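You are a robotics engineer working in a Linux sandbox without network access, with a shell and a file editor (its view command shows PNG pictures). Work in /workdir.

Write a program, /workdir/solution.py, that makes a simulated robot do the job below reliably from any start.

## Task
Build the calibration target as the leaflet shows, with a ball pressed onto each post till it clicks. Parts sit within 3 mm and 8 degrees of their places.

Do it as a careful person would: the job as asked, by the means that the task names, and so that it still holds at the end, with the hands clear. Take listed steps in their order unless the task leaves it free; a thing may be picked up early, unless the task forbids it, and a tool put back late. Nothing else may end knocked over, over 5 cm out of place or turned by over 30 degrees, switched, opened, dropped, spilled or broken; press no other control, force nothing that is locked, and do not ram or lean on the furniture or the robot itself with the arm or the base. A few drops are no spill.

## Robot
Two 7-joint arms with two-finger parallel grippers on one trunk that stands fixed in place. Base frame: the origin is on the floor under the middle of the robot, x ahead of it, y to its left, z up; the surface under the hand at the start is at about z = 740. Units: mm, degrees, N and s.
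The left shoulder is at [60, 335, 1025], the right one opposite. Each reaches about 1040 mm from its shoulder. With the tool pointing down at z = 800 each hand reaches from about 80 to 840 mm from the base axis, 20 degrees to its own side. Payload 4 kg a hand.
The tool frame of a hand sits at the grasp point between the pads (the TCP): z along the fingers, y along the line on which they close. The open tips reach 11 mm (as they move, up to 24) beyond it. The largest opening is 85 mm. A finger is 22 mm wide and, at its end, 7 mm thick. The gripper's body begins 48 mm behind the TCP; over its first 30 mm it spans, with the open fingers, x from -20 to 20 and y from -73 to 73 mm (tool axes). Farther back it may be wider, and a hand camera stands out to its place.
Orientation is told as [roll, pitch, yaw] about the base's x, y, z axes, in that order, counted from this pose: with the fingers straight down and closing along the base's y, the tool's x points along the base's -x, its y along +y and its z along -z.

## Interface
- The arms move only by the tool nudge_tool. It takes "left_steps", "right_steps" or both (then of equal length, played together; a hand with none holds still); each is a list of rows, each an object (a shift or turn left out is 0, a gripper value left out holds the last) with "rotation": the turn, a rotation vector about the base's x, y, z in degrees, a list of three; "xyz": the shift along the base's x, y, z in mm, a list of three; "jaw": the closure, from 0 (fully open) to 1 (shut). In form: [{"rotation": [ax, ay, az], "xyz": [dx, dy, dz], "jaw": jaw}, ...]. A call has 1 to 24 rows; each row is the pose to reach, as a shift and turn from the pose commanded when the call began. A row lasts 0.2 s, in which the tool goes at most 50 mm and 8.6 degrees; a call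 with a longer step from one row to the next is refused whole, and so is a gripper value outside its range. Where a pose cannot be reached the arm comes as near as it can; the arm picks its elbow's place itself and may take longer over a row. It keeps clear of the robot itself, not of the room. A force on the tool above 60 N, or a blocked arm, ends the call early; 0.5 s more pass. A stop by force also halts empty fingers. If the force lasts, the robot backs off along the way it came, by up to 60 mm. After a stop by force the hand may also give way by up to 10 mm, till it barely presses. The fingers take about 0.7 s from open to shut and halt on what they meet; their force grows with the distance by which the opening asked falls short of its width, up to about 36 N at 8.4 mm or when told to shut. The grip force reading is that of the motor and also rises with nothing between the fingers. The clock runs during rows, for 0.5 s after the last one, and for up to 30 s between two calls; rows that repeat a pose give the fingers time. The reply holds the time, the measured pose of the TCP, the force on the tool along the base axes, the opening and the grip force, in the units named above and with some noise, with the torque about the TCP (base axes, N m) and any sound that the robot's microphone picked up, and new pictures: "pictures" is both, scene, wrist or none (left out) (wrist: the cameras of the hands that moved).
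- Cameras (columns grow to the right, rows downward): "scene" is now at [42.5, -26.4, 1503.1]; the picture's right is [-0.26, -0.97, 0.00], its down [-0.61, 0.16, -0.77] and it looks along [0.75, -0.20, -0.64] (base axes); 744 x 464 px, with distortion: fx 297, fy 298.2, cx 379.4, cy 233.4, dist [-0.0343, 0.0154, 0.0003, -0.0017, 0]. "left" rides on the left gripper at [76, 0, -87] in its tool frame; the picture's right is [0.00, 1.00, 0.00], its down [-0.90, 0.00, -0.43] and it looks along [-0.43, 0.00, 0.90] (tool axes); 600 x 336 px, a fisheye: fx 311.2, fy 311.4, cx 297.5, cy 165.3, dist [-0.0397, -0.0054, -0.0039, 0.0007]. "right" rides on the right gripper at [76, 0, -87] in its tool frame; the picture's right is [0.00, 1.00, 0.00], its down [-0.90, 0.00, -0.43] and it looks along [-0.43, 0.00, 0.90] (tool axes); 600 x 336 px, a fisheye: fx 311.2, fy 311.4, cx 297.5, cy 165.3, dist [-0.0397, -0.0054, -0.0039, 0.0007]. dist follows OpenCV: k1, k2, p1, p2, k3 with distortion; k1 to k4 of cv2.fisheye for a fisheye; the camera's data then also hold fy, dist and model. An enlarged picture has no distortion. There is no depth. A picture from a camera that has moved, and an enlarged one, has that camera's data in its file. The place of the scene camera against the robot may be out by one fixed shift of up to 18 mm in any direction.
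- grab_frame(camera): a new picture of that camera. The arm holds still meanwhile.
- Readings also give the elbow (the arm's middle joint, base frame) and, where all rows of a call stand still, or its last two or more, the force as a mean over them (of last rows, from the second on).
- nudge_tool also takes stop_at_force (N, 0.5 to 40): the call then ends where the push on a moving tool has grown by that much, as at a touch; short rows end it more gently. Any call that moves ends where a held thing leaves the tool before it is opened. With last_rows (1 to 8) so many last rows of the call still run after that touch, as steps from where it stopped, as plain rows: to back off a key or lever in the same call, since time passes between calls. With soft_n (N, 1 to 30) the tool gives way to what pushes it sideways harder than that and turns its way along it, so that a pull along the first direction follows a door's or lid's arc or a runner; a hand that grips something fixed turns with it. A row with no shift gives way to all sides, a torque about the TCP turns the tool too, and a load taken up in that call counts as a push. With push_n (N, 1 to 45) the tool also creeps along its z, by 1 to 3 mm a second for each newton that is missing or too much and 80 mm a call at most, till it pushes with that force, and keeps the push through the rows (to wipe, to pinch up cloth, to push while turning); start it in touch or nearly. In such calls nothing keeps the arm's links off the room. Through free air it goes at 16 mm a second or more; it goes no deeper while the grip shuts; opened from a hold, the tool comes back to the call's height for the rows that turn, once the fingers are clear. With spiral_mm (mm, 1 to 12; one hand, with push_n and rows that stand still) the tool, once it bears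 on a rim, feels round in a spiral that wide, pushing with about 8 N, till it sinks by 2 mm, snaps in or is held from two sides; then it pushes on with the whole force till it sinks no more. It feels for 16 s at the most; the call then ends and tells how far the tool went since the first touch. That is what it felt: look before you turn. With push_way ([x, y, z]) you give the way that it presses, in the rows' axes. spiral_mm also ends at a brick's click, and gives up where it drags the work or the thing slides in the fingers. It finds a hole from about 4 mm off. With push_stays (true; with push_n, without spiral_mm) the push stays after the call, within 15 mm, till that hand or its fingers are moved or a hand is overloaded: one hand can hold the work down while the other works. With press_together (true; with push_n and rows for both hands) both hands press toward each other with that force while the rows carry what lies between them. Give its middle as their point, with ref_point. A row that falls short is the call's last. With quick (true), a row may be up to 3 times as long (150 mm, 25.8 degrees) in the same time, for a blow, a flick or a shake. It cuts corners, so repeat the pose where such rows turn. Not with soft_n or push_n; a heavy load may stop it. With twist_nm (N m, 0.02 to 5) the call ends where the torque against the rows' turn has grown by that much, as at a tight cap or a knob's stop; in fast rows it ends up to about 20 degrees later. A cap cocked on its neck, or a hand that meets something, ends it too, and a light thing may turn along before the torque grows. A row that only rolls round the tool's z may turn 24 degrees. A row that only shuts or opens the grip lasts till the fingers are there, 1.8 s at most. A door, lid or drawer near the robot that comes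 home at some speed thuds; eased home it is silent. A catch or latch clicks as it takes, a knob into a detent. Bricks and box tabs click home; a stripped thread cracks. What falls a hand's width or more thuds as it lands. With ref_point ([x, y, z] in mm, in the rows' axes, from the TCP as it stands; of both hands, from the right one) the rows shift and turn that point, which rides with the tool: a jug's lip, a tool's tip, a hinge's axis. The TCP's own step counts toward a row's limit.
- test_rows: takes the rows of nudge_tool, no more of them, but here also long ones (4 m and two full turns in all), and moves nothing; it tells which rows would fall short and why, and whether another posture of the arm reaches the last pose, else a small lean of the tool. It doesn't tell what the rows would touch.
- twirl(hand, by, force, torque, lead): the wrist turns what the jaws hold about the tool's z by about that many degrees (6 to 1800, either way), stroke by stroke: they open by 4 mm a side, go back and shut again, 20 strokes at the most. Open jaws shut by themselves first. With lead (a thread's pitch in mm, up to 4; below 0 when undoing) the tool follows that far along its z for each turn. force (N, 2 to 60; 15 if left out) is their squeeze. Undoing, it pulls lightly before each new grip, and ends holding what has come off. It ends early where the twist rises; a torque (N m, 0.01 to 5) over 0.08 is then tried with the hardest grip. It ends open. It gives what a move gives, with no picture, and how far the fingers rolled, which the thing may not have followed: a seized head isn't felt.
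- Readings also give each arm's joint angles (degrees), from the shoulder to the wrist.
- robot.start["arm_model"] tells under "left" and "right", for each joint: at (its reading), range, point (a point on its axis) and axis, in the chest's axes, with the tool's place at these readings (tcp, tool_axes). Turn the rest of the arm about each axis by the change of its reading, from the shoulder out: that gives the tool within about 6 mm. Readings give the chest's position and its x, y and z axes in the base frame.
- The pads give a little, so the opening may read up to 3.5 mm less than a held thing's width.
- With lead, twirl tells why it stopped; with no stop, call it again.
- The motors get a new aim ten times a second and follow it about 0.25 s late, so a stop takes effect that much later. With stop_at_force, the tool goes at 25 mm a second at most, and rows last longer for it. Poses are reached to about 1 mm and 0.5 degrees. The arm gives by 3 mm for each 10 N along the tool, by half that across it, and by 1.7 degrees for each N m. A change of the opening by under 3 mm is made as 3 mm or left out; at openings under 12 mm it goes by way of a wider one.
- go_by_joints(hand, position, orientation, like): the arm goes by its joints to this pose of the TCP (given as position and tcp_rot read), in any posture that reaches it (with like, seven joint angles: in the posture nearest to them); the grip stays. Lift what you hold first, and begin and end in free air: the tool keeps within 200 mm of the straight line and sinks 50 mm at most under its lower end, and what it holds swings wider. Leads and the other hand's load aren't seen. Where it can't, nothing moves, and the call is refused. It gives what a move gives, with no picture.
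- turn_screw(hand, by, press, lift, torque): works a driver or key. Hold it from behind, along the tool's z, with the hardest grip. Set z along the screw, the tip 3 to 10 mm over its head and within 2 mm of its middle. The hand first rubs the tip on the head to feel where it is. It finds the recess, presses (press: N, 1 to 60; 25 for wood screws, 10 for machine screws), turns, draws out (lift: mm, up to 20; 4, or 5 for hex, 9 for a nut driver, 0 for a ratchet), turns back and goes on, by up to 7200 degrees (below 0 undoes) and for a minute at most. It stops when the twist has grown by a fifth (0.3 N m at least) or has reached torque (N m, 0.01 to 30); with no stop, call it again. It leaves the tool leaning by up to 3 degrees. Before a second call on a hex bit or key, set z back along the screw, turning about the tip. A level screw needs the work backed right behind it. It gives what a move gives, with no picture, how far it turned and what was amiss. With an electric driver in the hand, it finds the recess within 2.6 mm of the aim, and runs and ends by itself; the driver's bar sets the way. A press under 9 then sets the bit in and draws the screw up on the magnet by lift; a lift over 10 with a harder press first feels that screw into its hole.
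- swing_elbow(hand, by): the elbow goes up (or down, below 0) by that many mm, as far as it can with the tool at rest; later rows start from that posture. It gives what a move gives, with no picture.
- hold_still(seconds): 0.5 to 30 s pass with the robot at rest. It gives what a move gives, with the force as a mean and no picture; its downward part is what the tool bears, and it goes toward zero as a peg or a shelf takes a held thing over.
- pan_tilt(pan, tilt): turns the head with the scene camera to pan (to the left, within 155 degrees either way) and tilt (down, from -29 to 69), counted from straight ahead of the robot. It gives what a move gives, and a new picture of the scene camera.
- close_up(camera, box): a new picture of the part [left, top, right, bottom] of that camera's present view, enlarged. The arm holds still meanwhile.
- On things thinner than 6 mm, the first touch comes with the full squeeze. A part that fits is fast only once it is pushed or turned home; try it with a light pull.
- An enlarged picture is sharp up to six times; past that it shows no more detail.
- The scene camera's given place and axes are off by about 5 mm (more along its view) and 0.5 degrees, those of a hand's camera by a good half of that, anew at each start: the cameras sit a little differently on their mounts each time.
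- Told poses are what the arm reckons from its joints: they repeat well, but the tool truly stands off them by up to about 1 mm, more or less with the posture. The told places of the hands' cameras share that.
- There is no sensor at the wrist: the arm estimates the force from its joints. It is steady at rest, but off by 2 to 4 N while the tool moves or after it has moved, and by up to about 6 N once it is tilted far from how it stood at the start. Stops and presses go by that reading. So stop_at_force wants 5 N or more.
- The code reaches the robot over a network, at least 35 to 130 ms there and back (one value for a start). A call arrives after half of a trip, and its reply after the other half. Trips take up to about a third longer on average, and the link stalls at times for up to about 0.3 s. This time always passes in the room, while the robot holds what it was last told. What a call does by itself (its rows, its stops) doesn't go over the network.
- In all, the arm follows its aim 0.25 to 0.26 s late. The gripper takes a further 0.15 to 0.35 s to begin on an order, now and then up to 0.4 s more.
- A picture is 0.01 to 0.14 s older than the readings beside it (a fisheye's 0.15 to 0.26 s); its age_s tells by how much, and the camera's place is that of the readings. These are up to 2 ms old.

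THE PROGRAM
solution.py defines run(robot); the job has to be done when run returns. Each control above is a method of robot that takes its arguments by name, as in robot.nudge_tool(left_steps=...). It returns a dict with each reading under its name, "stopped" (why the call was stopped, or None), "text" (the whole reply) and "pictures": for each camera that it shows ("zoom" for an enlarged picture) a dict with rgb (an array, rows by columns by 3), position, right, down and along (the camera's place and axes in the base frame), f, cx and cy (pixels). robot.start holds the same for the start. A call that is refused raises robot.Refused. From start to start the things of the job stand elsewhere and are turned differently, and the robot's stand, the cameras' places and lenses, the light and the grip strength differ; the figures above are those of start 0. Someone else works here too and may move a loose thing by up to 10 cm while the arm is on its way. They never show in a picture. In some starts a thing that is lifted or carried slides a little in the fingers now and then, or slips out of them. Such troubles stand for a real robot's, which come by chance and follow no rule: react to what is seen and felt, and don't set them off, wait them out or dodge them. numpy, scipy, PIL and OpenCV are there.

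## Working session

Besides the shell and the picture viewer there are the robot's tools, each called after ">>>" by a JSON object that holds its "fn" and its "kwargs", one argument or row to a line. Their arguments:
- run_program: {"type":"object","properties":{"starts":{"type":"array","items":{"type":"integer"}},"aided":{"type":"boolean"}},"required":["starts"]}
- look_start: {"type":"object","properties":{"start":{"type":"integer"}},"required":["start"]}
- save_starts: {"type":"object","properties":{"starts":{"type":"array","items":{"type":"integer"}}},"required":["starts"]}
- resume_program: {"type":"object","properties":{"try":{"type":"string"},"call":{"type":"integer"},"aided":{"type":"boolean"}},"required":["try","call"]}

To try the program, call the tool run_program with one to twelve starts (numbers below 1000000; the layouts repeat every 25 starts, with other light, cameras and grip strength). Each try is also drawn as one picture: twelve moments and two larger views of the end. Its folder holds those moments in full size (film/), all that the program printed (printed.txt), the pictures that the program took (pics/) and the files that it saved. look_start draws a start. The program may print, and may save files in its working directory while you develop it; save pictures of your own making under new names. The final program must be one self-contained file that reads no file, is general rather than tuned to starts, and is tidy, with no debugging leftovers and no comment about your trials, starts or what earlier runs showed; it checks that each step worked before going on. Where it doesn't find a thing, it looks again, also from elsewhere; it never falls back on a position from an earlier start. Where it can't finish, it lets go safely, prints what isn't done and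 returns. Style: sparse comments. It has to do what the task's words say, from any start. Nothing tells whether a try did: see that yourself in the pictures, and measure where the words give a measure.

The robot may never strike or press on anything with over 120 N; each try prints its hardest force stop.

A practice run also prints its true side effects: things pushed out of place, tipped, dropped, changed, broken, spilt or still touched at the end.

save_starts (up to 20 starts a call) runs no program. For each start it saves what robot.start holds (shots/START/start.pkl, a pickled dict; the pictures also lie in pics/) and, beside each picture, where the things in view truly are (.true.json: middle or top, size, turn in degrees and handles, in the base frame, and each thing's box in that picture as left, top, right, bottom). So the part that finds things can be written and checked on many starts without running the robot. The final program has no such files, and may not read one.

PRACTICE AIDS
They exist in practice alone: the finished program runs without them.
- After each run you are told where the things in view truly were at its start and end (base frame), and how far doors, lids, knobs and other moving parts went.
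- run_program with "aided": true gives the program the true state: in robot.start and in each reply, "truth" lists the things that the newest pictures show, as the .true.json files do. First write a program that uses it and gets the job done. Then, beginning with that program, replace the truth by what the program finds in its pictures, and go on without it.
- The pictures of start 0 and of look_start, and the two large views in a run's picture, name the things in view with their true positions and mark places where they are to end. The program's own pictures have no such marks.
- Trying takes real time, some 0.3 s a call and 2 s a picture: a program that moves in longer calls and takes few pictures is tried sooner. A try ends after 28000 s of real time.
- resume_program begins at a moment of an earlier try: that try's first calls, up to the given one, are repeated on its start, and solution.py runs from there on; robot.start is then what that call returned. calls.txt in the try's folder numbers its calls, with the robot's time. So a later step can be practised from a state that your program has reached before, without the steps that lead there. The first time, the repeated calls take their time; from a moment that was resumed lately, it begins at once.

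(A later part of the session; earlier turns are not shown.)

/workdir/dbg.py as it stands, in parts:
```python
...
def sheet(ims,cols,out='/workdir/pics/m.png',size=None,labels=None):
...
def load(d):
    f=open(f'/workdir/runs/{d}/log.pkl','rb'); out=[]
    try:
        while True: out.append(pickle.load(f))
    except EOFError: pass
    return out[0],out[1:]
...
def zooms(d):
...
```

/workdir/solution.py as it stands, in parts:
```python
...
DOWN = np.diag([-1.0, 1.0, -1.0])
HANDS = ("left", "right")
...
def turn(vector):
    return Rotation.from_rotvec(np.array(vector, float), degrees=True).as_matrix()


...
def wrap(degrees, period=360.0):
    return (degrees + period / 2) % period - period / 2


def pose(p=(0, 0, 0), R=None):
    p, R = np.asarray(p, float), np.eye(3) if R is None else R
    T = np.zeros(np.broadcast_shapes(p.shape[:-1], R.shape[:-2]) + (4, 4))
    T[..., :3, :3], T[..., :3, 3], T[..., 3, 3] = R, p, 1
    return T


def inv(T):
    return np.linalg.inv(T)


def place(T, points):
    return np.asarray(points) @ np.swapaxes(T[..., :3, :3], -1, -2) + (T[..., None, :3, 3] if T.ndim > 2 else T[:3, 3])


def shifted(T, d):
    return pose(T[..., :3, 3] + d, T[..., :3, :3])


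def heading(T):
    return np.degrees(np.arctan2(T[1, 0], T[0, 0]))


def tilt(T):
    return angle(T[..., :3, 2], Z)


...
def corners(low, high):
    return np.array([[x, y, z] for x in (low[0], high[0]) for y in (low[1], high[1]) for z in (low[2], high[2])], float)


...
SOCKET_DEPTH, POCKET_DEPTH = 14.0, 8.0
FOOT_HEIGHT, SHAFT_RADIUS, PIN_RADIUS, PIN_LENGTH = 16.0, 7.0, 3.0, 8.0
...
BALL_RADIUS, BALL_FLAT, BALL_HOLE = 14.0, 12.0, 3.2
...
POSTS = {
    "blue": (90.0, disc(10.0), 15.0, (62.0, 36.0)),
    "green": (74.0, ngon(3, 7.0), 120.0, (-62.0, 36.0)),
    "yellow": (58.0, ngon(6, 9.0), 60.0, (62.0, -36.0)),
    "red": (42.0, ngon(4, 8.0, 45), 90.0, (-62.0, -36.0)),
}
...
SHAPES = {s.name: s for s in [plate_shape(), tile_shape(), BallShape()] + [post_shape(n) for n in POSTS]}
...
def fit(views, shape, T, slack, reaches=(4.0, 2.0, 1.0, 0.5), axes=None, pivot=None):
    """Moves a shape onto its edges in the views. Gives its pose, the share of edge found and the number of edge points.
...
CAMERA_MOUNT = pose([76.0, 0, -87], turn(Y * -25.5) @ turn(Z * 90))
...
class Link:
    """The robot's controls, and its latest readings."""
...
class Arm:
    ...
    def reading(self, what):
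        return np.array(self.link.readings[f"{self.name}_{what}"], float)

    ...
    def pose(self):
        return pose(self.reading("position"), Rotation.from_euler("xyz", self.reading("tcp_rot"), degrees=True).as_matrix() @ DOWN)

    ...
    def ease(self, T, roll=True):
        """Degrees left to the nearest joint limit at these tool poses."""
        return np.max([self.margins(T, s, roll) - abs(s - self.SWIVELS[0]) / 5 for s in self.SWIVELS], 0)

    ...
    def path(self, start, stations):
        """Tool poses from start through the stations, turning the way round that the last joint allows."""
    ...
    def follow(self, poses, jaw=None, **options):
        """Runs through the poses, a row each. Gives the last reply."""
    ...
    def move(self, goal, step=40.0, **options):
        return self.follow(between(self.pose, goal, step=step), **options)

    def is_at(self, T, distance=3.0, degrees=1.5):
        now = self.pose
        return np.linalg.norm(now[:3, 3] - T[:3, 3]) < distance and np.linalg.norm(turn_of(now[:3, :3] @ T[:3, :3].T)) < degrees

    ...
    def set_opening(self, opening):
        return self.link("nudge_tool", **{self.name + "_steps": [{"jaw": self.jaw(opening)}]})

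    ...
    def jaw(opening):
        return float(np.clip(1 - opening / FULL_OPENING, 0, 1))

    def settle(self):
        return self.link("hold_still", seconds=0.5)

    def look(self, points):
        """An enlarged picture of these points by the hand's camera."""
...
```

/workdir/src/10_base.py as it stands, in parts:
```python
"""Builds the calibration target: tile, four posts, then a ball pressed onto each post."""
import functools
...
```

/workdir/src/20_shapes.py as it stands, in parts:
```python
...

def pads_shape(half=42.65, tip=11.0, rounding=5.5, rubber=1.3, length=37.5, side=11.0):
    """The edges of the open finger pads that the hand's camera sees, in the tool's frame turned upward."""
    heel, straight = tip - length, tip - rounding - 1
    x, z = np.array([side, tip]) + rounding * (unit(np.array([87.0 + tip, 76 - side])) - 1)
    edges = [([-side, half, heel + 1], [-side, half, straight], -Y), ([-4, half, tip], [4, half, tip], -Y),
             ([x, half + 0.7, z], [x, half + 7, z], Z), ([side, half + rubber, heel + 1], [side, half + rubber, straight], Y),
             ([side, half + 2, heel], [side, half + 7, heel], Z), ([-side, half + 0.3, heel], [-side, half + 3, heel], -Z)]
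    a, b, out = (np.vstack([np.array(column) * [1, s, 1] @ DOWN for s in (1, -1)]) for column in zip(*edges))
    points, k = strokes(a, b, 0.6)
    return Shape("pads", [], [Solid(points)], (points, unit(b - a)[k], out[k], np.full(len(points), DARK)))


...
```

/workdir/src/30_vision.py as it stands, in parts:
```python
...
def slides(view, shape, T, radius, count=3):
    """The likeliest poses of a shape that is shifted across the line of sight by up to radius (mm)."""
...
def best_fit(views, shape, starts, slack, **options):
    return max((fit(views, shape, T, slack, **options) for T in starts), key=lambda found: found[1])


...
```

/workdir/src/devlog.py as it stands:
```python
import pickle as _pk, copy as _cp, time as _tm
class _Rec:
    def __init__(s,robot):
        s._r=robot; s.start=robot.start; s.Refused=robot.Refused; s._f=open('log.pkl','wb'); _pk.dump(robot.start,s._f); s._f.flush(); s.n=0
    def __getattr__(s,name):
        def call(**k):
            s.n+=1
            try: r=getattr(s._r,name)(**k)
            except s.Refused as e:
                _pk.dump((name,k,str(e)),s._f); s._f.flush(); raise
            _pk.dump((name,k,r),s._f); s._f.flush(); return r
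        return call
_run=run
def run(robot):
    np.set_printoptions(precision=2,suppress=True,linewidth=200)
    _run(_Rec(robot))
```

```bash
cd /workdir && cat dbg.py an5.py src/e2.py summ.py; ls src runs
```

```text
import pickle,numpy as np,cv2,glob,sys
np.set_printoptions(precision=2,suppress=True,linewidth=200)
for f in sorted(glob.glob('/workdir/src/[1-8]*.py')): exec(compile(open(f).read(),f,'exec'))
def told(d): return pose(d['position'],Rotation.from_matrix(np.array([d['right'],d['down'],d['along']]).T).as_matrix())
def overlay(view,shape,T,img=None,k=1):
    if img is None: img=cv2.resize(np.clip(view.rgb*1.2,0,255).astype(np.uint8),None,fx=k,fy=k,interpolation=cv2.INTER_CUBIC)
    m=Marks(view,shape,T,0.8)
    if m.count:
        miss,v=m.match(T,max(.45,1.3/m.scale))
        for p,w in zip(m.pixels,v):
            cv2.circle(img,tuple(np.round(((p+.5)*k-.5)*8).astype(int)),6,(0,255,0) if w>.5 else (255,0,255),-1,cv2.LINE_AA,3)
    return img
def sheet(ims,cols,out='/workdir/pics/m.png',size=None,labels=None):
    if size: ims=[cv2.resize(i,(size,int(size*i.shape[0]/i.shape[1])),interpolation=cv2.INTER_AREA) for i in ims]
    h=max(i.shape[0] for i in ims); w=max(i.shape[1] for i in ims); rows=-(-len(ims)//cols)
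    W=np.zeros((h*rows,w*cols,3),np.uint8)
    for k,i in enumerate(ims):
        i=np.ascontiguousarray(i)
        if labels: cv2.putText(i,str(labels[k]),(3,14),0,.45,(255,255,0),1)
        W[k//cols*h:k//cols*h+i.shape[0],k%cols*w:k%cols*w+i.shape[1]]=i
    cv2.imwrite(out,W[...,::-1])
def show(T): return f"{T[:3,3]} yaw {heading(T):.1f} tilt {tilt(T):.1f}"
def load(d):
    f=open(f'/workdir/runs/{d}/log.pkl','rb'); out=[]
    try:
        while True: out.append(pickle.load(f))
    except EOFError: pass
    return out[0],out[1:]
def tcp(r,h): return pose(r[h+'_position'],Rotation.from_euler('xyz',r[h+'_tcp_rot'],degrees=True).as_matrix()@DOWN)
def zooms(d):
    st,calls=load(d); rd=dict(st); out=[]
    for n,(name,k,r) in enumerate(calls):
        if isinstance(r,str): continue
        rd.update(r)
        if name=='close_up':
            p=dict(r['pictures']['zoom']); p['cam']=k['camera']; p['n']=n+1; p['truth']=r.get('truth')
            if k['camera']!='scene': p['tcp']=tcp(rd,k['camera']); p['w']=rd[k['camera']+'_gripper_width']
            out.append(p)
    return out
exec(open('dbg.py').read())
data=[zooms(d[5:]) for d in sorted(glob.glob('runs/008_*'))]
for kw in [dict(rounding=5.5),dict(rounding=6),dict(rounding=6,tip=11.5),dict(rounding=6,tip=11.5,half=42.5)]:
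  sh=pads_shape(**kw); rows=[]
  for z in data:
    pl=[t for t in z[0]['truth'] if t['name']=='socket plate'][0]
    for i in (4,8):
        vs=[View(z[i+k],CAMERA_MOUNT) for k in (1,2)]
        T,s,c=best_fit(vs,sh,[T for v in vs for T in slides(v,sh,pose(R=DOWN),14,1)],[9,9,9,.3,.3,.3],reaches=(6,3,1.5,.7,.4),pivot=DOWN@CAMERA_MOUNT[:3,3])
        mount=inv(T@pose(R=DOWN))@CAMERA_MOUNT
        o=[s]+list(turn_of(mount[:3,:3]@CAMERA_MOUNT[:3,:3].T))
        for k in (0,3):
            v=View(z[i+k],z[i+k]['tcp']@mount); v.screens=[(so,z[i+k]['tcp']) for so in finger_solids(84)]
            P0=pose(np.array(pl['centre'])+[0,0,11]+np.random.uniform(-12,12,3)*[1,1,.3],turn(Z*(pl['yaw']+np.random.uniform(-2,2))))
            P,ps,_=best_fit([v],SHAPES['plate'],slides(v,SHAPES['plate'],P0,25,2),[19]*6,reaches=(6,4,2,1,.5))
            o+=list((P[:3,3]-pl['centre']-[0,0,11])@z[i+k]['tcp'][:3,:3])+[tilt(P),ps]
        rows.append(o)
  print(kw,np.mean(rows,0),np.std(rows,0),np.min(rows,0),sep='\n')
def run(robot):
    link=Link(robot); arms={h:Arm(link,h) for h in HANDS}
    for a in arms.values():
        park=pose([300,560*a.side,1060],turn(Z*75*a.side)@DOWN)
        a.follow(a.path(a.pose,[park])); print(a.name,a.is_at(park),a.reading('joint angles'),a.posture(park)[0])
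    r=link('pan_tilt',pan=0,tilt=51); lens=r['pictures']['scene']; f=lens['f']
    for i in (-1,1):
        for j in (-1,1):
            c=np.array([lens['cx']+i*f*.375,lens['cy']+j*f*.22]); h=np.array([.385,.24])*f
            link('close_up',camera='scene',box=np.r_[c-h,c+h].tolist())
    th={}
    for t in r['truth']+robot.start['truth']: th[(t['name'],tuple(t['centre']))]=t
    pl=[t for t in th.values() if t['name']=='socket plate'][0]
    for a in arms.values():
        c=np.array(pl['centre'])+[0,0,11]
        for k,(yaw,d) in enumerate(((20*a.side,[-30,0,150]),(110*a.side,[-40,0,150]))):
            T=pose(c+d,turn(Z*yaw)@DOWN)
            a.follow(a.path(a.pose,[T])); a.settle(); print(a.name,a.is_at(T),a.reading('joint angles'),a.posture(T)[0])
            a.look(place(pose(c,turn(Z*pl['yaw'])),corners([-95,-65,0],[95,65,0])))
            if k==0:
                for s in (1,-1): a.look(place(a.pose,corners([-14,s*46-10,-28],[14,s*46+10,14])))
        park=pose([300,560*a.side,1060],turn(Z*75*a.side)@DOWN)
        a.follow(a.path(a.pose,[park]))
import json,pickle
for s in range(25):
    th={}
    for c in ['scene','left','right']:
        for t in json.load(open(f'shots/{s}/pics/000_{c}.true.json'))['things']:
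            th[(t['name'],tuple(t['centre']))]=t
    st=pickle.load(open(f'shots/{s}/start.pkl','rb'))
    print('---',s,st['left_position'],st['right_position'],st['head pan, tilt'], st['chest position'])
    for k in sorted(th):
        t=th[k]; print('  ',t['name'],t['centre'],t['size'],t['yaw'],t['tilt'],t['foot_top_z'],{a:b for a,b in t.items() if a not in('name','centre','size','yaw','tilt','foot_top_z','box')} or '')
runs:
003_start1
004_start1
005_start1
006_start1
007_start19
008_start0
008_start1
008_start13
008_start17
008_start19
008_start2
008_start22
008_start4
008_start9

src:
10_base.py
20_shapes.py
30_vision.py
40_arm.py
devlog.py
e1.py
e2.py
x0.py
```

```bash
cd /workdir && python3 summ.py | sed -e 's/calibration //' | awk 'NR<=62' | cut -c1-150; sed -i 's/def pads_shape(half=42.65, tip=11.0, rounding=5.5,/def pads_shape(half=42.5, tip=11.5, rounding=6.0,/' src/20_shapes.py
```

```text
--- 0 [517.4, 166.1, 993.3] [486.1, -243.6, 1075.4] [-15.0, 39.5] [-0.1, 0.0, 1024.7]
   ball board [629.0, -283.0, 747.0] [220.0, 220.0, 15.0] -93.0 0 [740.0, 755.0] 
   blue post [718.0, 215.0, 794.0] [20.0, 20.0, 90.0] -90.0 0 [749.0, 839.0] 
   chequered tile [679.0, -368.0, 758.0] [44.0, 44.0, 18.0] -35.0 0 [749.0, 767.0] 
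   green post [818.0, 264.0, 777.0] [21.0, 24.0, 74.0] 60.0 0 [740.0, 814.0] 
   post board [668.0, 265.0, 748.0] [220.0, 220.0, 17.0] -90.0 0 [740.0, 757.0] 
   red post [623.0, 315.0, 770.0] [16.0, 16.0, 42.0] -90.0 0 [749.0, 791.0] 
   socket plate [624.0, 38.0, 751.0] [176.0, 120.0, 22.0] -103.0 0 [740.0, 762.0] 
   white gauge ball [506.0, -106.0, 753.0] [28.0, 28.0, 26.0] 27.0 0 [740.0, 766.0] 
   white gauge ball [541.0, -302.0, 762.0] [28.0, 28.0, 26.0] -118.0 0 [749.0, 775.0] 
   white gauge ball [605.0, -478.0, 753.0] [28.0, 28.0, 26.0] -14.0 0 [740.0, 766.0] 
   white gauge ball [622.0, -115.0, 753.0] [28.0, 28.0, 26.0] -110.0 0 [740.0, 766.0] 
   yellow post [779.0, -48.0, 769.0] [21.0, 18.0, 58.0] 176.0 0 [740.0, 798.0] 
--- 1 [506.9, 338.9, 1051.2] [524.1, -143.8, 1019.8] [-0.2, 50.8] [0.0, -0.1, 1025.0]
   ball board [676.0, -224.0, 747.0] [220.0, 220.0, 15.0] -87.0 0 [740.0, 755.0] 
   blue post [714.0, 315.0, 794.0] [20.0, 20.0, 90.0] -78.0 0 [749.0, 839.0] 
   chequered tile [767.0, -273.0, 758.0] [44.0, 44.0, 18.0] 152.0 0 [749.0, 767.0] 
   green post [593.0, 174.0, 754.0] [21.0, 24.0, 74.0] -153.0 75 [730.0, 779.0] 
   post board [654.0, 354.0, 748.0] [220.0, 220.0, 17.0] -78.0 0 [740.0, 757.0] 
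   red post [600.0, 393.0, 770.0] [16.0, 16.0, 42.0] -78.0 0 [749.0, 791.0] 
   socket plate [617.0, 55.0, 751.0] [176.0, 120.0, 22.0] -72.0 0 [740.0, 762.0] 
   white gauge ball [494.0, -112.0, 753.0] [28.0, 28.0, 26.0] 152.0 0 [740.0, 766.0] 
   white gauge ball [589.0, -230.0, 762.0] [28.0, 28.0, 26.0] 113.0 0 [749.0, 775.0] 
   white gauge ball [608.0, -306.0, 762.0] [28.0, 28.0, 26.0] -159.0 0 [749.0, 775.0] 
   white gauge ball [778.0, 6.0, 753.0] [28.0, 28.0, 26.0] 5.0 0 [740.0, 766.0] 
   yellow post [787.0, 472.0, 748.0] [21.0, 18.0, 58.0] 104.0 94 [737.0, 759.0] 
--- 2 [437.4, 141.7, 1086.9] [502.8, -207.2, 1053.0] [-4.8, 50.3] [-0.2, 0.0, 1024.6]
   ball board [622.0, -326.0, 747.0] [220.0, 220.0, 15.0] -91.0 0 [740.0, 755.0] 
   blue post [662.0, 176.0, 794.0] [20.0, 20.0, 90.0] -95.0 0 [749.0, 839.0] 
   chequered tile [499.0, -364.0, 755.0] [44.0, 44.0, 18.0] -166.0 14 [740.0, 770.0] 
   green post [633.0, 272.0, 786.0] [21.0, 24.0, 74.0] -69.0 0 [749.0, 823.0] 
   post board [617.0, 231.0, 748.0] [220.0, 220.0, 17.0] -95.0 0 [740.0, 757.0] 
   red post [577.0, 285.0, 770.0] [16.0, 16.0, 42.0] -95.0 0 [749.0, 791.0] 
   socket plate [622.0, -58.0, 751.0] [176.0, 120.0, 22.0] -90.0 0 [740.0, 762.0] 
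   white gauge ball [526.0, -132.0, 753.0] [28.0, 28.0, 26.0] -78.0 0 [740.0, 766.0] 
   white gauge ball [586.0, -163.0, 753.0] [28.0, 28.0, 26.0] -140.0 134 [730.0, 776.0] 
   white gauge ball [724.0, -240.0, 762.0] [28.0, 28.0, 26.0] -36.0 0 [749.0, 775.0] 
   white gauge ball [728.0, -341.0, 762.0] [28.0, 28.0, 26.0] 9.0 0 [749.0, 775.0] 
   yellow post [723.0, 4.0, 769.0] [21.0, 18.0, 58.0] 11.0 0 [740.0, 798.0] 
--- 3 [485.8, 244.3, 1050.0] [441.7, -127.6, 1058.5] [-9.7, 51.9] [0.1, 0.1, 1024.7]
   ball board [668.0, -265.0, 747.0] [220.0, 220.0, 15.0] -90.0 0 [740.0, 755.0] 
   blue post [720.0, 208.0, 794.0] [20.0, 20.0, 90.0] -86.0 0 [749.0, 839.0] 
   chequered tile [763.0, -68.0, 749.0] [44.0, 44.0, 18.0] 124.0 0 [740.0, 758.0] 
   green post [788.0, 98.0, 777.0] [21.0, 24.0, 74.0] 112.0 0 [740.0, 814.0] 
   post board [666.0, 255.0, 748.0] [220.0, 220.0, 17.0] -86.0 0 [740.0, 757.0] 
   red post [618.0, 301.0, 770.0] [16.0, 16.0, 42.0] -86.0 0 [749.0, 791.0] 
   socket plate [638.0, 26.0, 751.0] [176.0, 120.0, 22.0] -87.0 0 [740.0, 762.0] 
   white gauge ball [500.0, 69.0, 753.0] [28.0, 28.0, 26.0] 5.0 0 [740.0, 766.0] 
   white gauge ball [532.0, -86.0, 753.0] [28.0, 28.0, 26.0] -54.0 0 [740.0, 766.0] 
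   white gauge ball [576.0, -438.0, 753.0] [28.0, 28.0, 26.0] 17.0 0 [740.0, 766.0] 
   white gauge ball [689.0, -113.0, 753.0] [28.0, 28.0, 26.0] 92.0 0 [740.0, 766.0] 
   yellow post [767.0, 288.0, 778.0] [21.0, 18.0, 58.0] -91.0 0 [749.0, 807.0] 
--- 4 [482.3, 250.0, 1005.4] [414.3, -198.8, 1084.8] [2.8, 52.6] [0.1, -0.0, 1024.8]
   ball board [601.0, -291.0, 747.0] [220.0, 220.0, 15.0] -95.0 0 [740.0, 755.0] 
   blue post [675.0, 229.0, 794.0] [20.0, 20.0, 90.0] -88.0 0 [749.0, 839.0] 
   chequered tile [540.0, -401.0, 757.0] [44.0, 44.0, 18.0] -91.0 22 [740.0, 774.0] 
   green post [616.0, 220.0, 786.0] [21.0, 24.0, 74.0] 5.0 0 [749.0, 823.0] 
   post board [623.0, 277.0, 748.0] [220.0, 220.0, 17.0] -88.0 0 [740.0, 757.0] 
   red post [576.0, 326.0, 770.0] [16.0, 16.0, 42.0] -88.0 0 [749.0, 791.0] 
   socket plate [553.0, 28.0, 751.0] [176.0, 120.0, 22.0] -97.0 0 [740.0, 762.0] 
   white gauge ball [563.0, -118.0, 753.0] [28.0, 28.0, 26.0] -164.0 0 [740.0, 766.0] 
   white gauge ball [671.0, -147.0, 753.0] [28.0, 28.0, 26.0] 175.0 0 [740.0, 766.0] 
```

View /workdir/start0/pics/000_scene.png

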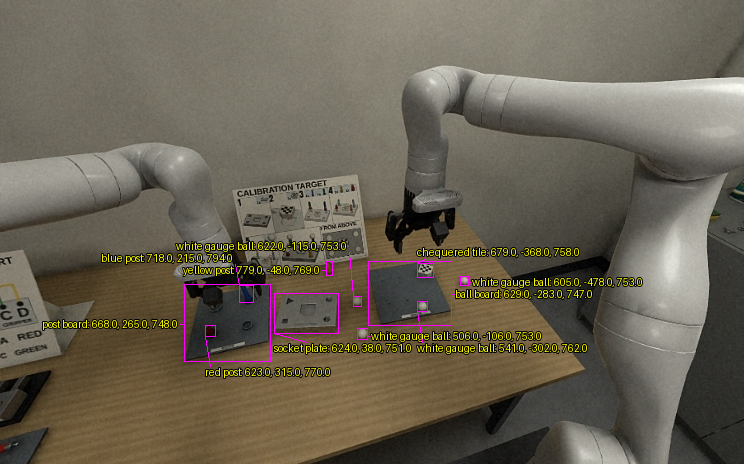

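```bash
cd /workdir && cat > src/xlib.py <<'EOF'
def show(T): return f"{T[:3,3]} yaw {heading(T):.1f} tilt {tilt(T):.1f}"
NAMES={'socket plate':'plate','chequered tile':'tile','white gauge ball':'ball','blue post':'blue','green post':'green','yellow post':'yellow','red post':'red'}
def truths(r):
    out={}
    for t in r['truth']:
        n=NAMES.get(t['name'])
        if not n: continue
        T=pose(t['centre'],turn(Z*t['yaw']))
        T[2,3]={'plate':t['foot_top_z'][1],'ball':t['centre'][2]-1}.get(n,t['foot_top_z'][0])
        if n=='green': T=T@pose([-3.5,0,0])
        out.setdefault(n,[]).append(T)
    return out
def park(a):
    a.follow(a.path(a.pose,[shifted(a.pose,Z*max(0,960-a.pose[2,3])),pose([300,560*a.side,1060],turn(Z*75*a.side)@DOWN)]))
def go(a,T):
    up=lambda T:shifted(T,Z*max(0,930-T[2,3]))
    a.follow(a.path(a.pose,[up(a.pose),up(T),T])); a.settle()
    if not a.is_at(T): print('NOT AT',show(T),show(a.pose))
def calibrate(a):
    vs=[a.look(place(a.pose,corners([-14,s*46-10,-28],[14,s*46+10,14]))) for s in (1,-1)]
    for v in vs: v.T=CAMERA_MOUNT; v.screens=[]
    sh=SHAPES['pads']
    T,s,c=best_fit(vs,sh,[shifted(T,v.T[:3,2]*d) for v in vs for T in slides(v,sh,pose(R=DOWN),14,1) for d in (-4,0,4)],[9,9,9,.3,.3,.3],reaches=(6,3,1.5,.7,.4),pivot=DOWN@CAMERA_MOUNT[:3,3])
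    a.mount=inv(T@pose(R=DOWN))@CAMERA_MOUNT; print('calib',a.name,round(s,2),a.mount[:3,3])
def box(name,T,m=8):
    p=SHAPES[name].points
    return place(T,corners(p.min(0)-m,p.max(0)+m))
def st(a,r,tag):
    print(f"  {tag}: {a.pose[:3,3]} F{a.reading('wrist_force')} M{a.reading('wrist_torque')} w{a.opening} g{a.reading('gripper_force')} stop={r['stopped']} {r.get('sound','')}")
EOF
cat > src/e3.py <<'EOF'
def run(robot):
    link=Link(robot); arms={h:Arm(link,h) for h in HANDS}
    for a in arms.values(): park(a)
    tr=truths(link('pan_tilt',pan=0,tilt=51)); P=tr['plate'][0]
    def job(a,name,T,goal_in_plate,grasp,width,press):
        nonlocal P
        sh=SHAPES[name]
        G=T@grasp
        go(a,shifted(G,Z*70))
        if not a.calibrated: calibrate(a); a.calibrated=True
        v=a.look(box(name,T))
        slack=[4,4,.3,.1,.1,5] if name!='ball' else [4,4,.3,.01,.01,.01]
        T2,s,c=fit([v],sh,T,slack,reaches=(3,2,1,.5)); print(name,'seen',show(T2),round(s,2),'truth',show(T)); T=T2
        G=T@grasp
        a.move(shifted(G,Z*25),jaw=a.jaw(width+16)); r=a.move(G,stop_at_force=10); st(a,r,'down')
        r=a.set_opening(0); st(a,r,'shut')
        grip=inv(a.pose)@T; grip[1,3]=0
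        r=a.move(shifted(a.pose,Z*60),step=20); a.settle(); st(a,r,'lift')
        v=a.look(box(name,a.pose@grip))
        T2,s,c=fit([v],sh,a.pose@grip,[2,.3,1,.5,1,3] if name!='ball' else [2,.3,.3,.01,.01,.01],reaches=(2,1,.5),axes=a.pose[:3,:3]); print('  in hand',show(inv(a.pose@grip)@T2),round(s,2))
        grip=inv(a.pose)@T2
        G=P@goal_in_plate@inv(grip)
        go(a,shifted(G,Z*35))
        v=a.look(box('plate',P,3)); v.screens+=[(so,a.pose@grip) for so in sh.cover]
        P2,s,c=fit([v],SHAPES['plate'],P,[5,5,.3,.1,.1,3],reaches=(4,2,1,.5)); print('  plate',show(P2),round(s,2)); P=P2
        a.look(np.vstack([box(name,a.pose@grip),box(name,P@goal_in_plate)]))
        G=P@goal_in_plate@inv(grip); print('  aim',G[:3,3])
        r=a.move(shifted(G,Z*(20 if name!='ball' else 14))); a.settle(); st(a,r,'over')
        r=a.move(shifted(G,-Z*12),step=4,stop_at_force=8); st(a,r,'in'); r=a.settle(); st(a,r,'rest')
        r=a.follow([a.pose]*8,push_n=press); st(a,r,'push'); print('   ',r['text'][:400].replace('\n',' | '))
        a.look(box(name,a.pose@grip))
        r=a.set_opening(width+16); st(a,r,'open')
        a.move(shifted(a.pose,Z*70),step=20); a.settle()
        a.look(box(name,P@goal_in_plate))
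        a.set_opening(85)
    L,R=arms['left'],arms['right']
    def yawed(T,goal,z,period,a,off=0):
        best=max([pose([0,0,z],turn(Z*y)@DOWN) for y in np.arange(off,360,period)],key=lambda g:min(a.ease(T@g),a.ease(P@goal@g),20)-abs(wrap(heading(P@goal@g@pose(R=DOWN))-30*a.side))/50)
        return best
    g=pose([0,0,-POCKET_DEPTH]); T=tr['tile'][0]
    job(R,'tile',T,g,yawed(T,g,30,90,R),44,15); park(R)
    for n in POSTS:
        Ln,foot,sym,s=POSTS[n]; T=tr[n][0]
        opts=[(pose([*s,-SOCKET_DEPTH],turn(Z*k)),pose([0,0,Ln-2],turn(Z*y)@DOWN)) for k in np.arange(0,360,sym) for y in range(0,360,15)]
        hy=lambda T:heading(T@pose(R=DOWN))
        g,gr=min(opts,key=lambda o:abs(wrap(hy(P@o[0]@o[1])-45))*3+abs(wrap(hy(T@o[1])-45)))
        job(L,n,T,g,gr,14,15)
    park(L)
    for n,T in zip(['red','yellow','green','blue'],tr['ball']):
        Ln,foot,sym,s=POSTS[n]
        T=pose(T[:3,3],P[:3,:3])
        gr=pose([0,0,15],P[:3,:3].T@turn(Z*-45)@DOWN)
        job(R,'ball',T,pose([*s,Ln-SOCKET_DEPTH-PIN_LENGTH+BALL_FLAT]),gr,28,30)
    park(R); link('grab_frame',camera='scene')
EOF
cat > mk.sh <<'EOF'
#!/bin/bash
cd /workdir
if [ "$1" = final ]; then cat src/[1-8]*.py > solution.py; else f=""; for a in "$@"; do f="$f src/$a.py"; done; cat src/[1-8]*.py $f src/devlog.py > solution.py; fi
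python3 -c "import runpy;runpy.run_path('solution.py')" && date
EOF
./mk.sh xlib e3
```

```text
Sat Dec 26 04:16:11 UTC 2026
```

>>> {"fn": "run_program", "kwargs": {
  "starts": [3],
  "aided": true
}}

```text
start 3: the program ran to its end; ended at 280 s after 227 calls; force stops 0; side effects: none; picture: runs/009_start3/film.png
truly, at the start (base frame, mm): socket plate middle [638.0, 26.0, 751.0], turned -87.0 degrees; red post middle [618.0, 301.0, 770.0], turned -86.0 degrees; yellow post middle [767.0, 288.0, 778.0], turned -91.0 degrees; green post middle [788.0, 98.0, 777.0], turned 112.0 degrees; blue post middle [720.0, 208.0, 794.0], turned -86.0 degrees; chequered tile middle [763.0, -68.0, 749.0], turned 124.0 degrees; white gauge ball middle [500.0, 69.0, 753.0], turned 5.0 degrees; white gauge ball middle [532.0, -86.0, 753.0], turned -54.0 degrees; white gauge ball middle [576.0, -438.0, 753.0], turned 17.0 degrees; white gauge ball middle [689.0, -113.0, 753.0], turned 92.0 degrees; post board middle [666.0, 255.0, 748.0], turned -86.0 degrees; ball board middle [668.0, -265.0, 747.0], turned -90.0 degrees
truly, at the end (base frame, mm): socket plate middle [639.0, 26.0, 751.0], turned -87.0 degrees; red post middle [453.0, 7.0, 748.0], turned 78.0 degrees; yellow post middle [666.0, 147.0, 757.0], turned -19.0 degrees; green post middle [789.0, 98.0, 777.0], turned 112.0 degrees; blue post middle [768.0, 64.0, 749.0], turned -6.0 degrees; chequered tile middle [763.0, -68.0, 749.0], turned 124.0 degrees; white gauge ball middle [523.0, 137.0, 753.0], turned 5.0 degrees; white gauge ball middle [606.0, -38.0, 772.0], turned -54.0 degrees; white gauge ball middle [712.0, 116.0, 753.0], turned -42.0 degrees; white gauge ball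 middle [678.0, -34.0, 771.0], turned 94.0 degrees; green hose plug middle [406.0, 692.0, 756.0], turned 0.0 degrees; red hose plug middle [447.0, 692.0, 756.0], turned 0.0 degrees
7 tilt 179.9 [661.1  36.7 930. ] yaw 134.7 tilt 179.8
  plate [638.86  25.41 762.65] yaw -87.1 tilt 0.0 0.71
  aim [671.55  89.3  842.  ]
  over: [661.9  47.3 912.5] F[-1.1 -1.2 -2.4] M[ 0.22 -0.16 -0.01] w27.5 g29.8 stop=None 
  in: [663.6  63.5 877.7] F[-1.6 -0.7 -0.7] M[ 0.17 -0.29  0.25] w27.5 g29.9 stop=None 
  rest: [663.7  63.7 877.8] F[-1.6 -0.9 -0.6] M[ 0.17 -0.27  0.21] w27.5 g29.2 stop=None 
  push: [664.3  64.4 829.5] F[-1.2 -0.7 -0.6] M[ 0.07 -0.3  -0.03] w27.5 g30.0 stop=None 
    time: 242.5 | left_position: [302.7, 557.3, 1066.3] | left_tcp_rot: [-0.2, -0.5, 74.6] | left_wrist_force: [0.5, 0.4, -0.7] | left_mean force: [0.44, 0.36, -0.7] | left_wrist_torque: [-0.27, 0.12, 0.11] | left_gripper_width: 85.3 | left_gripper_force: 0.2 | left_joint angles: [-97.9, 48.0, -113.0, 98.1, 44.7, 100.9, 91.6] | left_elbow: [3.9, 634.1, 1310.9] | right_position: [664.3, 64.4, 829.5] | right_tcp_rot: [0.8, 0
  open: [664.2  64.5 829.7] F[-1.3 -0.6 -0.7] M[ 0.05 -0.33 -0.05] w44.1 g0.1 stop=None 
NOT AT [ 688.99 -113.01  837.  ] yaw 135.0 tilt 180.0 [661.1  62.1 909.7] yaw 134.7 tilt 178.4
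ball seen [ 688.92 -114.05  752.01] yaw -87.1 tilt 0.0 0.64 truth [ 689. -113.  752.] yaw -87.1 tilt 0.0
  down: [ 689.4 -114.5  767. ] F[-0.6 -0.9 -1.4] M[ 0.19 -0.17  0.08] w44.3 g0.1 stop=None 
  shut: [ 689.4 -114.4  767.2] F[-0.6 -0.9 -1.6] M[ 0.2  -0.17  0.08] w27.3 g29.9 stop=None 
  lift: [ 689.3 -114.7  827.1] F[-1.7 -0.4 -0.8] M[-0.01 -0.21  0.04] w27.3 g29.6 stop=None 
  in hand [-0.37 -0.34  0.05] yaw 0.0 tilt 0.0 0.41
  plate [639.33  25.34 762.59] yaw -87.2 tilt 0.0 0.69
  aim [679.13 -35.49 857.77]
  over: [678.7 -35.5 871.8] F[-1.5 -1.1 -1.2] M[ 0.12 -0.28  0.11] w27.3 g30.0 stop=None 
  in: [678.7 -35.1 845. ] F[-1.4 -0.5 -1.1] M[ 0.02 -0.17  0.1 ] w27.3 g29.8 stop=None 
  rest: [678.8 -35.2 845.5] F[-1.4 -0.6 -1.1] M[ 0.04 -0.17  0.09] w27.3 g30.1 stop=None 
  push: [678.7 -35.5 797.5] F[-1.  -0.6 -1.3] M[ 0.12 -0.25  0.12] w27.3 g29.6 stop=None 
    time: 270.0 | left_position: [302.7, 557.3, 1066.3] | left_tcp_rot: [-0.2, -0.5, 74.6] | left_wrist_force: [0.3, 1.2, -0.9] | left_mean force: [0.24, 1.19, -0.97] | left_wrist_torque: [-0.22, 0.19, 0.12] | left_gripper_width: 85.3 | left_gripper_force: 0.0 | left_joint angles: [-97.9, 48.0, -113.0, 98.1, 44.6, 100.9, 91.6] | left_elbow: [4.0, 634.0, 1311.2] | right_position: [678.7, -35.5, 797.5] | right_tcp_rot: [-0.2
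  open: [678.7 -35.5 797.6] F[-0.3 -1.8 -0.8] M[ 0.26 -0.16  0.09] w43.7 g0.2 stop=None
```

```bash
cd /workdir && grep -v '^    time' runs/009_start3/printed.txt | head -70; grep -n '^    time' runs/009_start3/printed.txt | head -1; cat > c.py <<'EOF'
exec(open('dbg.py').read())
st,calls=load(sys.argv[1]); a,b=int(sys.argv[2]),int(sys.argv[3])
for n,(name,k,r) in enumerate(calls,1):
    if not a<=n<=b: continue
    if isinstance(r,str): print(n,name,'REFUSED',r); continue
    h='left' if 'left_steps' in k or k.get('hand')=='left' else 'right'
    rows=k.get(h+'_steps')
    extra=[l for l in r['text'].split('\n') if not l.startswith(('time','left_','right_','chest','head','picture'))]
    if name in('close_up','grab_frame'): print(n,name,k['camera']); continue
    print(n,name,h[0] if rows else '',(len(rows),np.round(rows[-1].get('xyz',[0]),1),np.round(rows[-1].get('rotation',[0]),1)) if rows else '',{a:b for a,b in k.items() if 'steps' not in a},r.get('time'),r.get(h+'_position'),r.get(h+'_tcp_rot'),r.get(h+'_wrist_force'),r.get(h+'_gripper_width'),[e[:200] for e in extra])
EOF
python3 c.py 009_start3 1 30
```

```text
NOT AT [763. -68. 840.] yaw 34.0 tilt 180.0 [ 725.3 -106.8  939.7] yaw 39.6 tilt 179.7
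calib right 0.92 [ 78.03   1.35 -88.02]
tile seen [762.14 -67.86 740.09] yaw 123.4 tilt 0.0 0.98 truth [763. -68. 740.] yaw 124.0 tilt 0.0
  down: [746.1 -81.9 834.7] F[-1.2 -0.5 -0.7] M[-0.02 -0.22  0.13] w60.1 g0.1 stop=None 
  shut: [746.8 -82.7 834.6] F[-0.9  0.2 -0.5] M[-0.1  -0.13  0.08] w0.0 g24.6 stop=None 
  lift: [744.6 -82.7 857.1] F[-1.  -1.9 -2.3] M[ 0.28 -0.19  0.03] w0.0 g24.6 stop=None 
  in hand [-0.09  0.26 -0.12] yaw -0.2 tilt 0.0 0.1
NOT AT [658.81  27.39 883.62] yaw -174.9 tilt 179.1 [742.5 -83.4 880.5] yaw 35.4 tilt 178.3
  plate [638.63  25.57 762.61] yaw -87.0 tilt 0.1 0.83
  aim [659.61  26.87 849.19]
  over: [659.4  26.  869.1] F[-0.5 -1.  -1.2] M[ 0.08 -0.17 -0.05] w0.0 g24.5 stop=None 
  in: [659.3  26.7 837.5] F[-0.1 -1.6 -1.5] M[ 0.14 -0.09  0.23] w0.0 g24.3 stop=None 
  rest: [659.4  26.5 837.5] F[-0.1 -1.5 -1.5] M[ 0.13 -0.09  0.23] w0.0 g23.8 stop=None 
  push: [658.   26.9 789.6] F[-0.5 -0.7 -0.6] M[ 0.09 -0.04 -0.03] w0.0 g24.0 stop=None 
  open: [658.1  26.8 789.6] F[-0.6 -0.7 -0.8] M[ 0.08 -0.05 -0.04] w60.5 g0.0 stop=None 
calib left 0.88 [ 76.7   -1.13 -92.75]
blue seen [719.35 209.6  748.99] yaw -86.2 tilt 0.0 0.67 truth [720. 208. 749.] yaw -86.0 tilt 0.0
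  down: [719.5 210.1 836.6] F[-1.4  0.7 -0.7] M[-0.29 -0.11  0.  ] w30.0 g0.0 stop=None 
  shut: [719.4 210.1 836.6] F[-1.4  0.5 -0.7] M[-0.16 -0.18  0.12] w14.1 g29.7 stop=None 
  lift: [719.7 209.8 897.1] F[ 0.  -0.2 -0.8] M[-0.11  0.11 -0.16] w14.1 g29.5 stop=None 
  in hand [-0.48  0.17 -0.49] yaw 0.7 tilt 0.3 0.7
NOT AT [678.15 -34.21 871.58] yaw -132.6 tilt 179.4 [715.5 151.5 934.4] yaw -129.8 tilt 173.6
  plate [638.75  27.69 762.44] yaw -87.1 tilt 0.1 0.38
  aim [678.19 -32.09 836.47]
  over: [715.5 151.5 934.4] F[21.5 34.6  0.8] M[-3.91  2.59 -0.19] w14.1 g30.0 stop=None 
  in: [715.4 151.3 934.1] F[21.5 34.7  0.9] M[-3.93  2.61 -0.19] w14.1 g30.1 stop=None 
  rest: [715.4 151.2 934. ] F[21.4 34.7  1. ] M[-3.95  2.6  -0.19] w14.1 g29.9 stop=None 
  push: [710.7 151.9 921. ] F[24.1 33.1  8.6] M[-4.35  3.17  0.4 ] w14.1 g30.0 stop=None 
  open: [711.6 151.6 921.2] F[24.  33.8  8.6] M[-4.32  3.06  0.37] w29.6 g0.0 stop=None 
NOT AT [789.31  94.75 882.  ] yaw -173.0 tilt 180.0 [721.4 121.9 962.4] yaw -140.3 tilt 177.8
green seen [788.52  96.28 740.  ] yaw 111.5 tilt 0.0 0.63 truth [789.31  94.75 740.  ] yaw 112.0 tilt 0.0
  down: [734.6 110.5 930.5] F[-0.1  0.7 -0.1] M[-0.33  0.14 -0.03] w30.0 g0.0 stop=stopped in row 1 (left hand): the force on the tool changed by as much as was asked (hand on the other arm); the commanded pose now lies on the row's line, as far along as the tool got 
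  shut: [733.9 111.  930.7] F[-1.   1.2  0.9] M[-0.42  0.29  0.03] w0.0 g23.1 stop=None 
  lift: [730.  113.7 944.1] F[ 2.1  4.8 -2.9] M[-0.85  0.49  0.03] w0.0 g22.9 stop=None 
  in hand [ 0.17 -0.11 -0.03] yaw -0.8 tilt 0.2 0.15
NOT AT [654.48  56.09 975.42] yaw -106.9 tilt 178.0 [724.8 117.6 944.3] yaw -146.3 tilt 177.2
  plate [640.05  27.58 762.41] yaw -87.3 tilt 0.1 0.21
  aim [655.88  55.92 940.39]
  over: [724.6 117.3 944.3] F[ 1.6 11.  -1.8] M[-1.87  0.26 -0.28] w0.0 g22.8 stop=None 
  in: [724.8 115.3 943.3] F[0.1 2.3 0.4] M[-0.65  0.15 -0.15] w0.0 g23.4 stop=stopped in row 2 (left hand): the force on the tool changed by as much as was asked (hand on the other arm); the commanded pose now lies on the row's line, as far along as the tool got 
  rest: [726.9 114.1 944.4] F[-0.1  2.   1.4] M[-0.52  0.2  -0.22] w0.0 g22.6 stop=None 
  push: [723.9 113.7 923.9] F[-1.5  2.6 10.7] M[-1.02  0.84  0.1 ] w0.0 g23.1 stop=None 
  open: [721.9 112.2 927.2] F[-2.6  0.1  5.6] M[-0.55  0.53  0.18] w30.0 g0.0 stop=None 
yellow seen [766.68 289.06 748.94] yaw -90.9 tilt 0.0 0.54 truth [767. 288. 749.] yaw -91.0 tilt 0.0
  down: [766.6 288.6 805. ] F[-0.9  0.3 -0.4] M[-0.36  0.02  0.1 ] w30.4 g0.1 stop=None 
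  shut: [766.7 288.6 805.2] F[-0.8  0.2 -0.1] M[-0.4  -0.02  0.09] w14.1 g29.8 stop=None 
  lift: [767.3 288.6 865. ] F[ 0.2  0.7 -1.7] M[-0.24  0.17 -0.13] w14.1 g29.4 stop=None 
  in hand [-0.36  0.16 -0.27] yaw -0.3 tilt 0.5 0.74
NOT AT [606.83 -36.34 839.97] yaw -131.7 tilt 179.5 [765.5 288.6 921.6] yaw -135.6 tilt 179.8
  plate [638.87  28.38 762.41] yaw -86.6 tilt 0.1 0.74
  aim [606.41 -35.93 804.96]
  over: [682.3 121.9 873.9] F[ 4.5 13.2  4.6] M[-2.37  0.95  0.27] w14.1 g30.1 stop=None 
  in: [682.5 121.2 873.5] F[ 4.  13.2  4.9] M[-2.54  0.75  0.24] w14.1 g29.6 stop=None 
  rest: [682.5 121.2 873.5] F[ 4.1 13.1  5. ] M[-2.47  0.81  0.23] w14.1 g29.5 stop=None 
  push: [681.9 120.1 861.9] F[ 3.6 12.3  9.4] M[-2.5   0.88  0.24] w14.1 g30.1 stop=None 
  open: [683.  119.9 861.9] F[ 2.9 11.7  9.5] M[-2.54  0.84  0.21] w29.6 g0.0 stop=None 
NOT AT [618. 301. 859.] yaw -131.0 tilt 180.0 [682.6 120.6 874. ] yaw -132.6 tilt 176.6
red seen [618.53 300.18 748.99] yaw -86.4 tilt 0.0 0.43 truth [618. 301. 749.] yaw -86.0 tilt 0.0
  down: [619.3 300.  789. ] F[-1.3  0.6 -1. ] M[-0.25  0.1  -0.15] w29.6 g0.2 stop=None 
  shut: [618.7 301.1 789. ] F[-3.3  1.8 -0.8] M[-0.1  -0.05  0.07] w14.1 g30.0 stop=None 
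  lift: [619.3 300.5 848.9] F[-1.  -0.8 -0.9] M[-0.14 -0.1  -0.04] w14.1 g29.7 stop=None 
  in hand [-0.69  0.48 -0.13] yaw -0.2 tilt 0.7 0.82
NOT AT [599.29  88.32 823.62] yaw -131.6 tilt 179.6 [600.   87.2 906.9] yaw -131.4 tilt 177.8
  plate [638.07  27.5  761.88] yaw -87.2 tilt 0.1 0.54
  aim [599.05  87.8  788.13]
  over: [599.9  87.2 906.8] F[-5.4  5.6  9.9] M[-0.94 -0.74  0.05] w14.1 g30.1 stop=None 
  in: [599.9  87.2 906.8] F[-5.4  5.5  9.8] M[-0.93 -0.74  0.06] w14.1 g29.3 stop=None 
  rest: [599.9  87.2 906.8] F[-5.5  5.6 10. ] M[-0.95 -0.75  0.05] w14.1 g30.1 stop=None 
  push: [599.5  87.6 905.8] F[-4.7  4.7 10. ] M[-0.83 -0.8   0.03] w14.1 g29.8 stop=None 
  open: [598.3  87.4 902.8] F[-7.5  4.1  6.9] M[-0.64 -0.76  0.17] w30.0 g1.1 stop=None 
15:    time: 40.9 | left_position: [299.9, 559.6, 1059.6] | left_tcp_rot: [0.1, 0.0, 75.2] | left_wrist_force: [0.6, 0.5, 0.5] | left_mean force: [0.51, 0.49, 0.41] | left_wrist_torque: [-0.1, 0.25, 0.12] | left_gripper_width: 85.3 | left_gripper_force: 0.0 | left_joint angles: [-39.9, 3.6, 4.3, 100.3, -0.2, 76.2, 149.0] | left_elbow: [77.0, 351.0, 1444.9] | right_position: [658.0, 26.9, 789.6] | right_tcp_rot: [0.3, 1.1, 5.1
1 nudge_tool l (12, array([-185.8,  315.7,   10. ]), array([ 0.1, -0.1, 74.9])) {} 3.0 [299.5, 560.6, 1059.9] [0.1, 0.2, 75.2] [1.0, 0.0, -1.0] 85.3 ["left joints allow a turn about the tool's z of: [20.0, -320.0]"]
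2 nudge_tool r (13, array([-141.7, -432.5,    1.5]), array([ -0. ,   0.2, -75. ])) {} 6.9 [301.1, -559.5, 1059.9] [-0.1, -0.2, -74.9] [-1.1, 0.0, -1.2] 85.3 ["right joints allow a turn about the tool's z of: [320.0, -20.0]"]
3 pan_tilt   {'pan': 0, 'tilt': 51} 8.1 [301.1, -559.5, 1059.8] [-0.1, -0.1, -74.9] [-1.0, 0.1, -1.3] 85.3 []
4 nudge_tool r (22, array([ 461.9,  491.5, -219.8]), array([  0.1,  -0.1, -71.1])) {} 13.2 [725.3, -106.7, 939.5] [0.1, 0.3, -140.4] [-1.6, -0.6, -1.7] 85.3 ['right hand out of reach, approached as far as the arm can: row 18 (row 18: joint 4 at its end (1 is at the shoulder); short by 17.0 mm and 2.0 degrees)', "right joints allow a turn about the tool's z of: [190.0, -150.0]"]
5 hold_still   {'seconds': 0.5} 14.3 [725.3, -106.8, 939.7] [0.1, 0.3, -140.4] [-1.5, -0.7, -1.8] 85.3 []
6 close_up right
7 close_up right
8 close_up right
9 nudge_tool r (4, array([  36.8,   38.9, -144.6]), array([-0.1,  0.3, -6.2])) {} 18.1 [741.1, -88.1, 867.1] [0.5, 0.6, -143.8] [-1.3, 0.4, -1.2] 60.5 ['right hand out of reach, approached as far as the arm can: row 3 (row 3: joint 4 at its end (1 is at the shoulder); short by 39.0 mm and 2.0 degrees)', "right joints allow a turn about the tool's z of: [190.0, -150.0]"]
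10 nudge_tool r (3, array([ 21. ,  20.2, -97. ]), array([ 0.1,  0.8, -2.8])) {'stop_at_force': 10} 20.4 [746.1, -81.9, 834.7] [0.5, 0.7, -144.3] [-1.2, -0.5, -0.7] 60.1 ['right hand out of reach, approached as far as the arm can: row 2 (row 2: joint 4 at its end (1 is at the shoulder); short by 34.0 mm and 1.0 degrees)', "right joints allow a turn about the tool's z of: [190.0, -150.0]"]
11 nudge_tool r (1, array([0]), array([0])) {} 22.3 [746.8, -82.7, 834.6] [0.2, 0.9, -144.7] [-0.9, 0.2, -0.5] 0.0 ["right joints allow a turn about the tool's z of: [190.0, -150.0]"]
12 nudge_tool r (4, array([ 0.,  0., 60.]), array([ 0., -0.,  0.])) {} 24.3 [744.6, -82.7, 857.2] [0.4, 1.2, -144.6] [-1.1, -1.9, -2.3] 0.0 ['right hand out of reach, approached as far as the arm can: row 2 (row 2: joint 4 at its end (1 is at the shoulder); short by 8.0 mm and 0.0 degrees)', "right joints allow a turn about the tool's z of: [190.0, -150.0]"]
13 hold_still   {'seconds': 0.5} 25.4 [744.6, -82.7, 857.1] [0.4, 1.2, -144.6] [-1.0, -1.9, -2.3] 0.0 []
14 close_up right
15 nudge_tool r (24, array([-85.8, 110.1,  72.9]), array([ -0.4,   0.1, 149.7])) {} 27.5 [742.5, -83.4, 880.5] [0.6, 1.6, -144.6] [0.1, -1.0, -1.2] 0.0 ['right hand out of reach, approached as far as the arm can: row 1 (row 1: joint 4 at its end (1 is at the shoulder); short by 13.0 mm and 0.0 degrees)', "right joints allow a turn about the tool's z of: [190.0, -150.0]"]
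16 hold_still   {'seconds': 0.5} 28.6 [742.5, -83.4, 880.5] [0.6, 1.6, -144.6] [0.0, -1.1, -1.2] 0.0 []
17 close_up right
18 close_up right
19 nudge_tool r (22, array([-82.9, 110.3, -11.3]), array([ -0.9,   0.1, 149.6])) {} 34.5 [659.3, 26.4, 870.1] [0.0, 1.0, 4.8] [-0.5, -1.0, -0.6] 0.0 ["right joints allow a turn about the tool's z of: [340.0, -20.0]"]
20 hold_still   {'seconds': 0.5} 35.5 [659.4, 26.0, 869.1] [-0.1, 1.0, 4.7] [-0.5, -1.0, -1.2] 0.0 []
21 nudge_tool r (8, array([  0.2,   0.9, -31.9]), array([0.4, 0. , 0.3])) {'stop_at_force': 8} 37.7 [659.3, 26.7, 837.5] [0.3, 1.1, 5.1] [-0.1, -1.6, -1.5] 0.0 ["right joints allow a turn about the tool's z of: [340.0, -20.0]"]
22 hold_still   {'seconds': 0.5} 38.7 [659.4, 26.5, 837.5] [0.3, 1.1, 5.1] [-0.1, -1.5, -1.5] 0.0 []
23 nudge_tool r (8, array([0., 0., 0.]), array([0., 0., 0.])) {'push_n': 15} 40.9 [658.0, 26.9, 789.6] [0.3, 1.1, 5.1] [-0.5, -0.7, -0.6] 0.0 ["right joints allow a turn about the tool's z of: [340.0, -20.0]"]
24 close_up right
25 nudge_tool r (1, array([0]), array([0])) {} 42.5 [658.1, 26.8, 789.6] [0.2, 1.1, 5.1] [-0.6, -0.7, -0.8] 60.5 ["right joints allow a turn about the tool's z of: [340.0, -20.0]"]
26 nudge_tool r (4, array([ 0.,  0., 70.]), array([0., 0., 0.])) {} 43.9 [658.2, 27.0, 859.1] [0.3, 1.1, 5.1] [-1.4, -1.3, -1.8] 60.5 ["right joints allow a turn about the tool's z of: [340.0, -20.0]"]
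27 hold_still   {'seconds': 0.5} 44.9 [658.2, 27.1, 859.1] [0.2, 1.1, 5.1] [-1.7, -1.0, -1.6] 60.5 []
28 close_up right
29 nudge_tool r (1, array([0]), array([0])) {} 46.2 [658.2, 27.0, 859.1] [0.2, 1.1, 5.1] [-1.7, -1.0, -1.5] 85.3 ["right joints allow a turn about the tool's z of: [340.0, -20.0]"]
30 nudge_tool r (21, array([-358.2, -587. ,  200.9]), array([ -0.9,  -0.9, -80.1])) {} 48.0 [657.2, 26.3, 944.7] [0.5, 0.9, 5.3] [0.6, -1.0, -2.7] 85.3 ['right hand out of reach, approached as far as the arm can: row 3 (row 3: joint 4 at its end (1 is at the shoulder); short by 16.0 mm and 0.0 degrees)', "right joints allow a turn about the tool's z of: [330.0, -20.0]"]
```

```bash
cd /workdir
python3 - <<'EOF'
exec(open('dbg.py').read())
z=zooms('008_start2')
sheet([z[i]['rgb'] for i in (0,2,1,3)],2)
print(z[0]['position'],z[0]['f'])
EOF
```

```text
[  33.7    0.1 1484. ] 951.0
```

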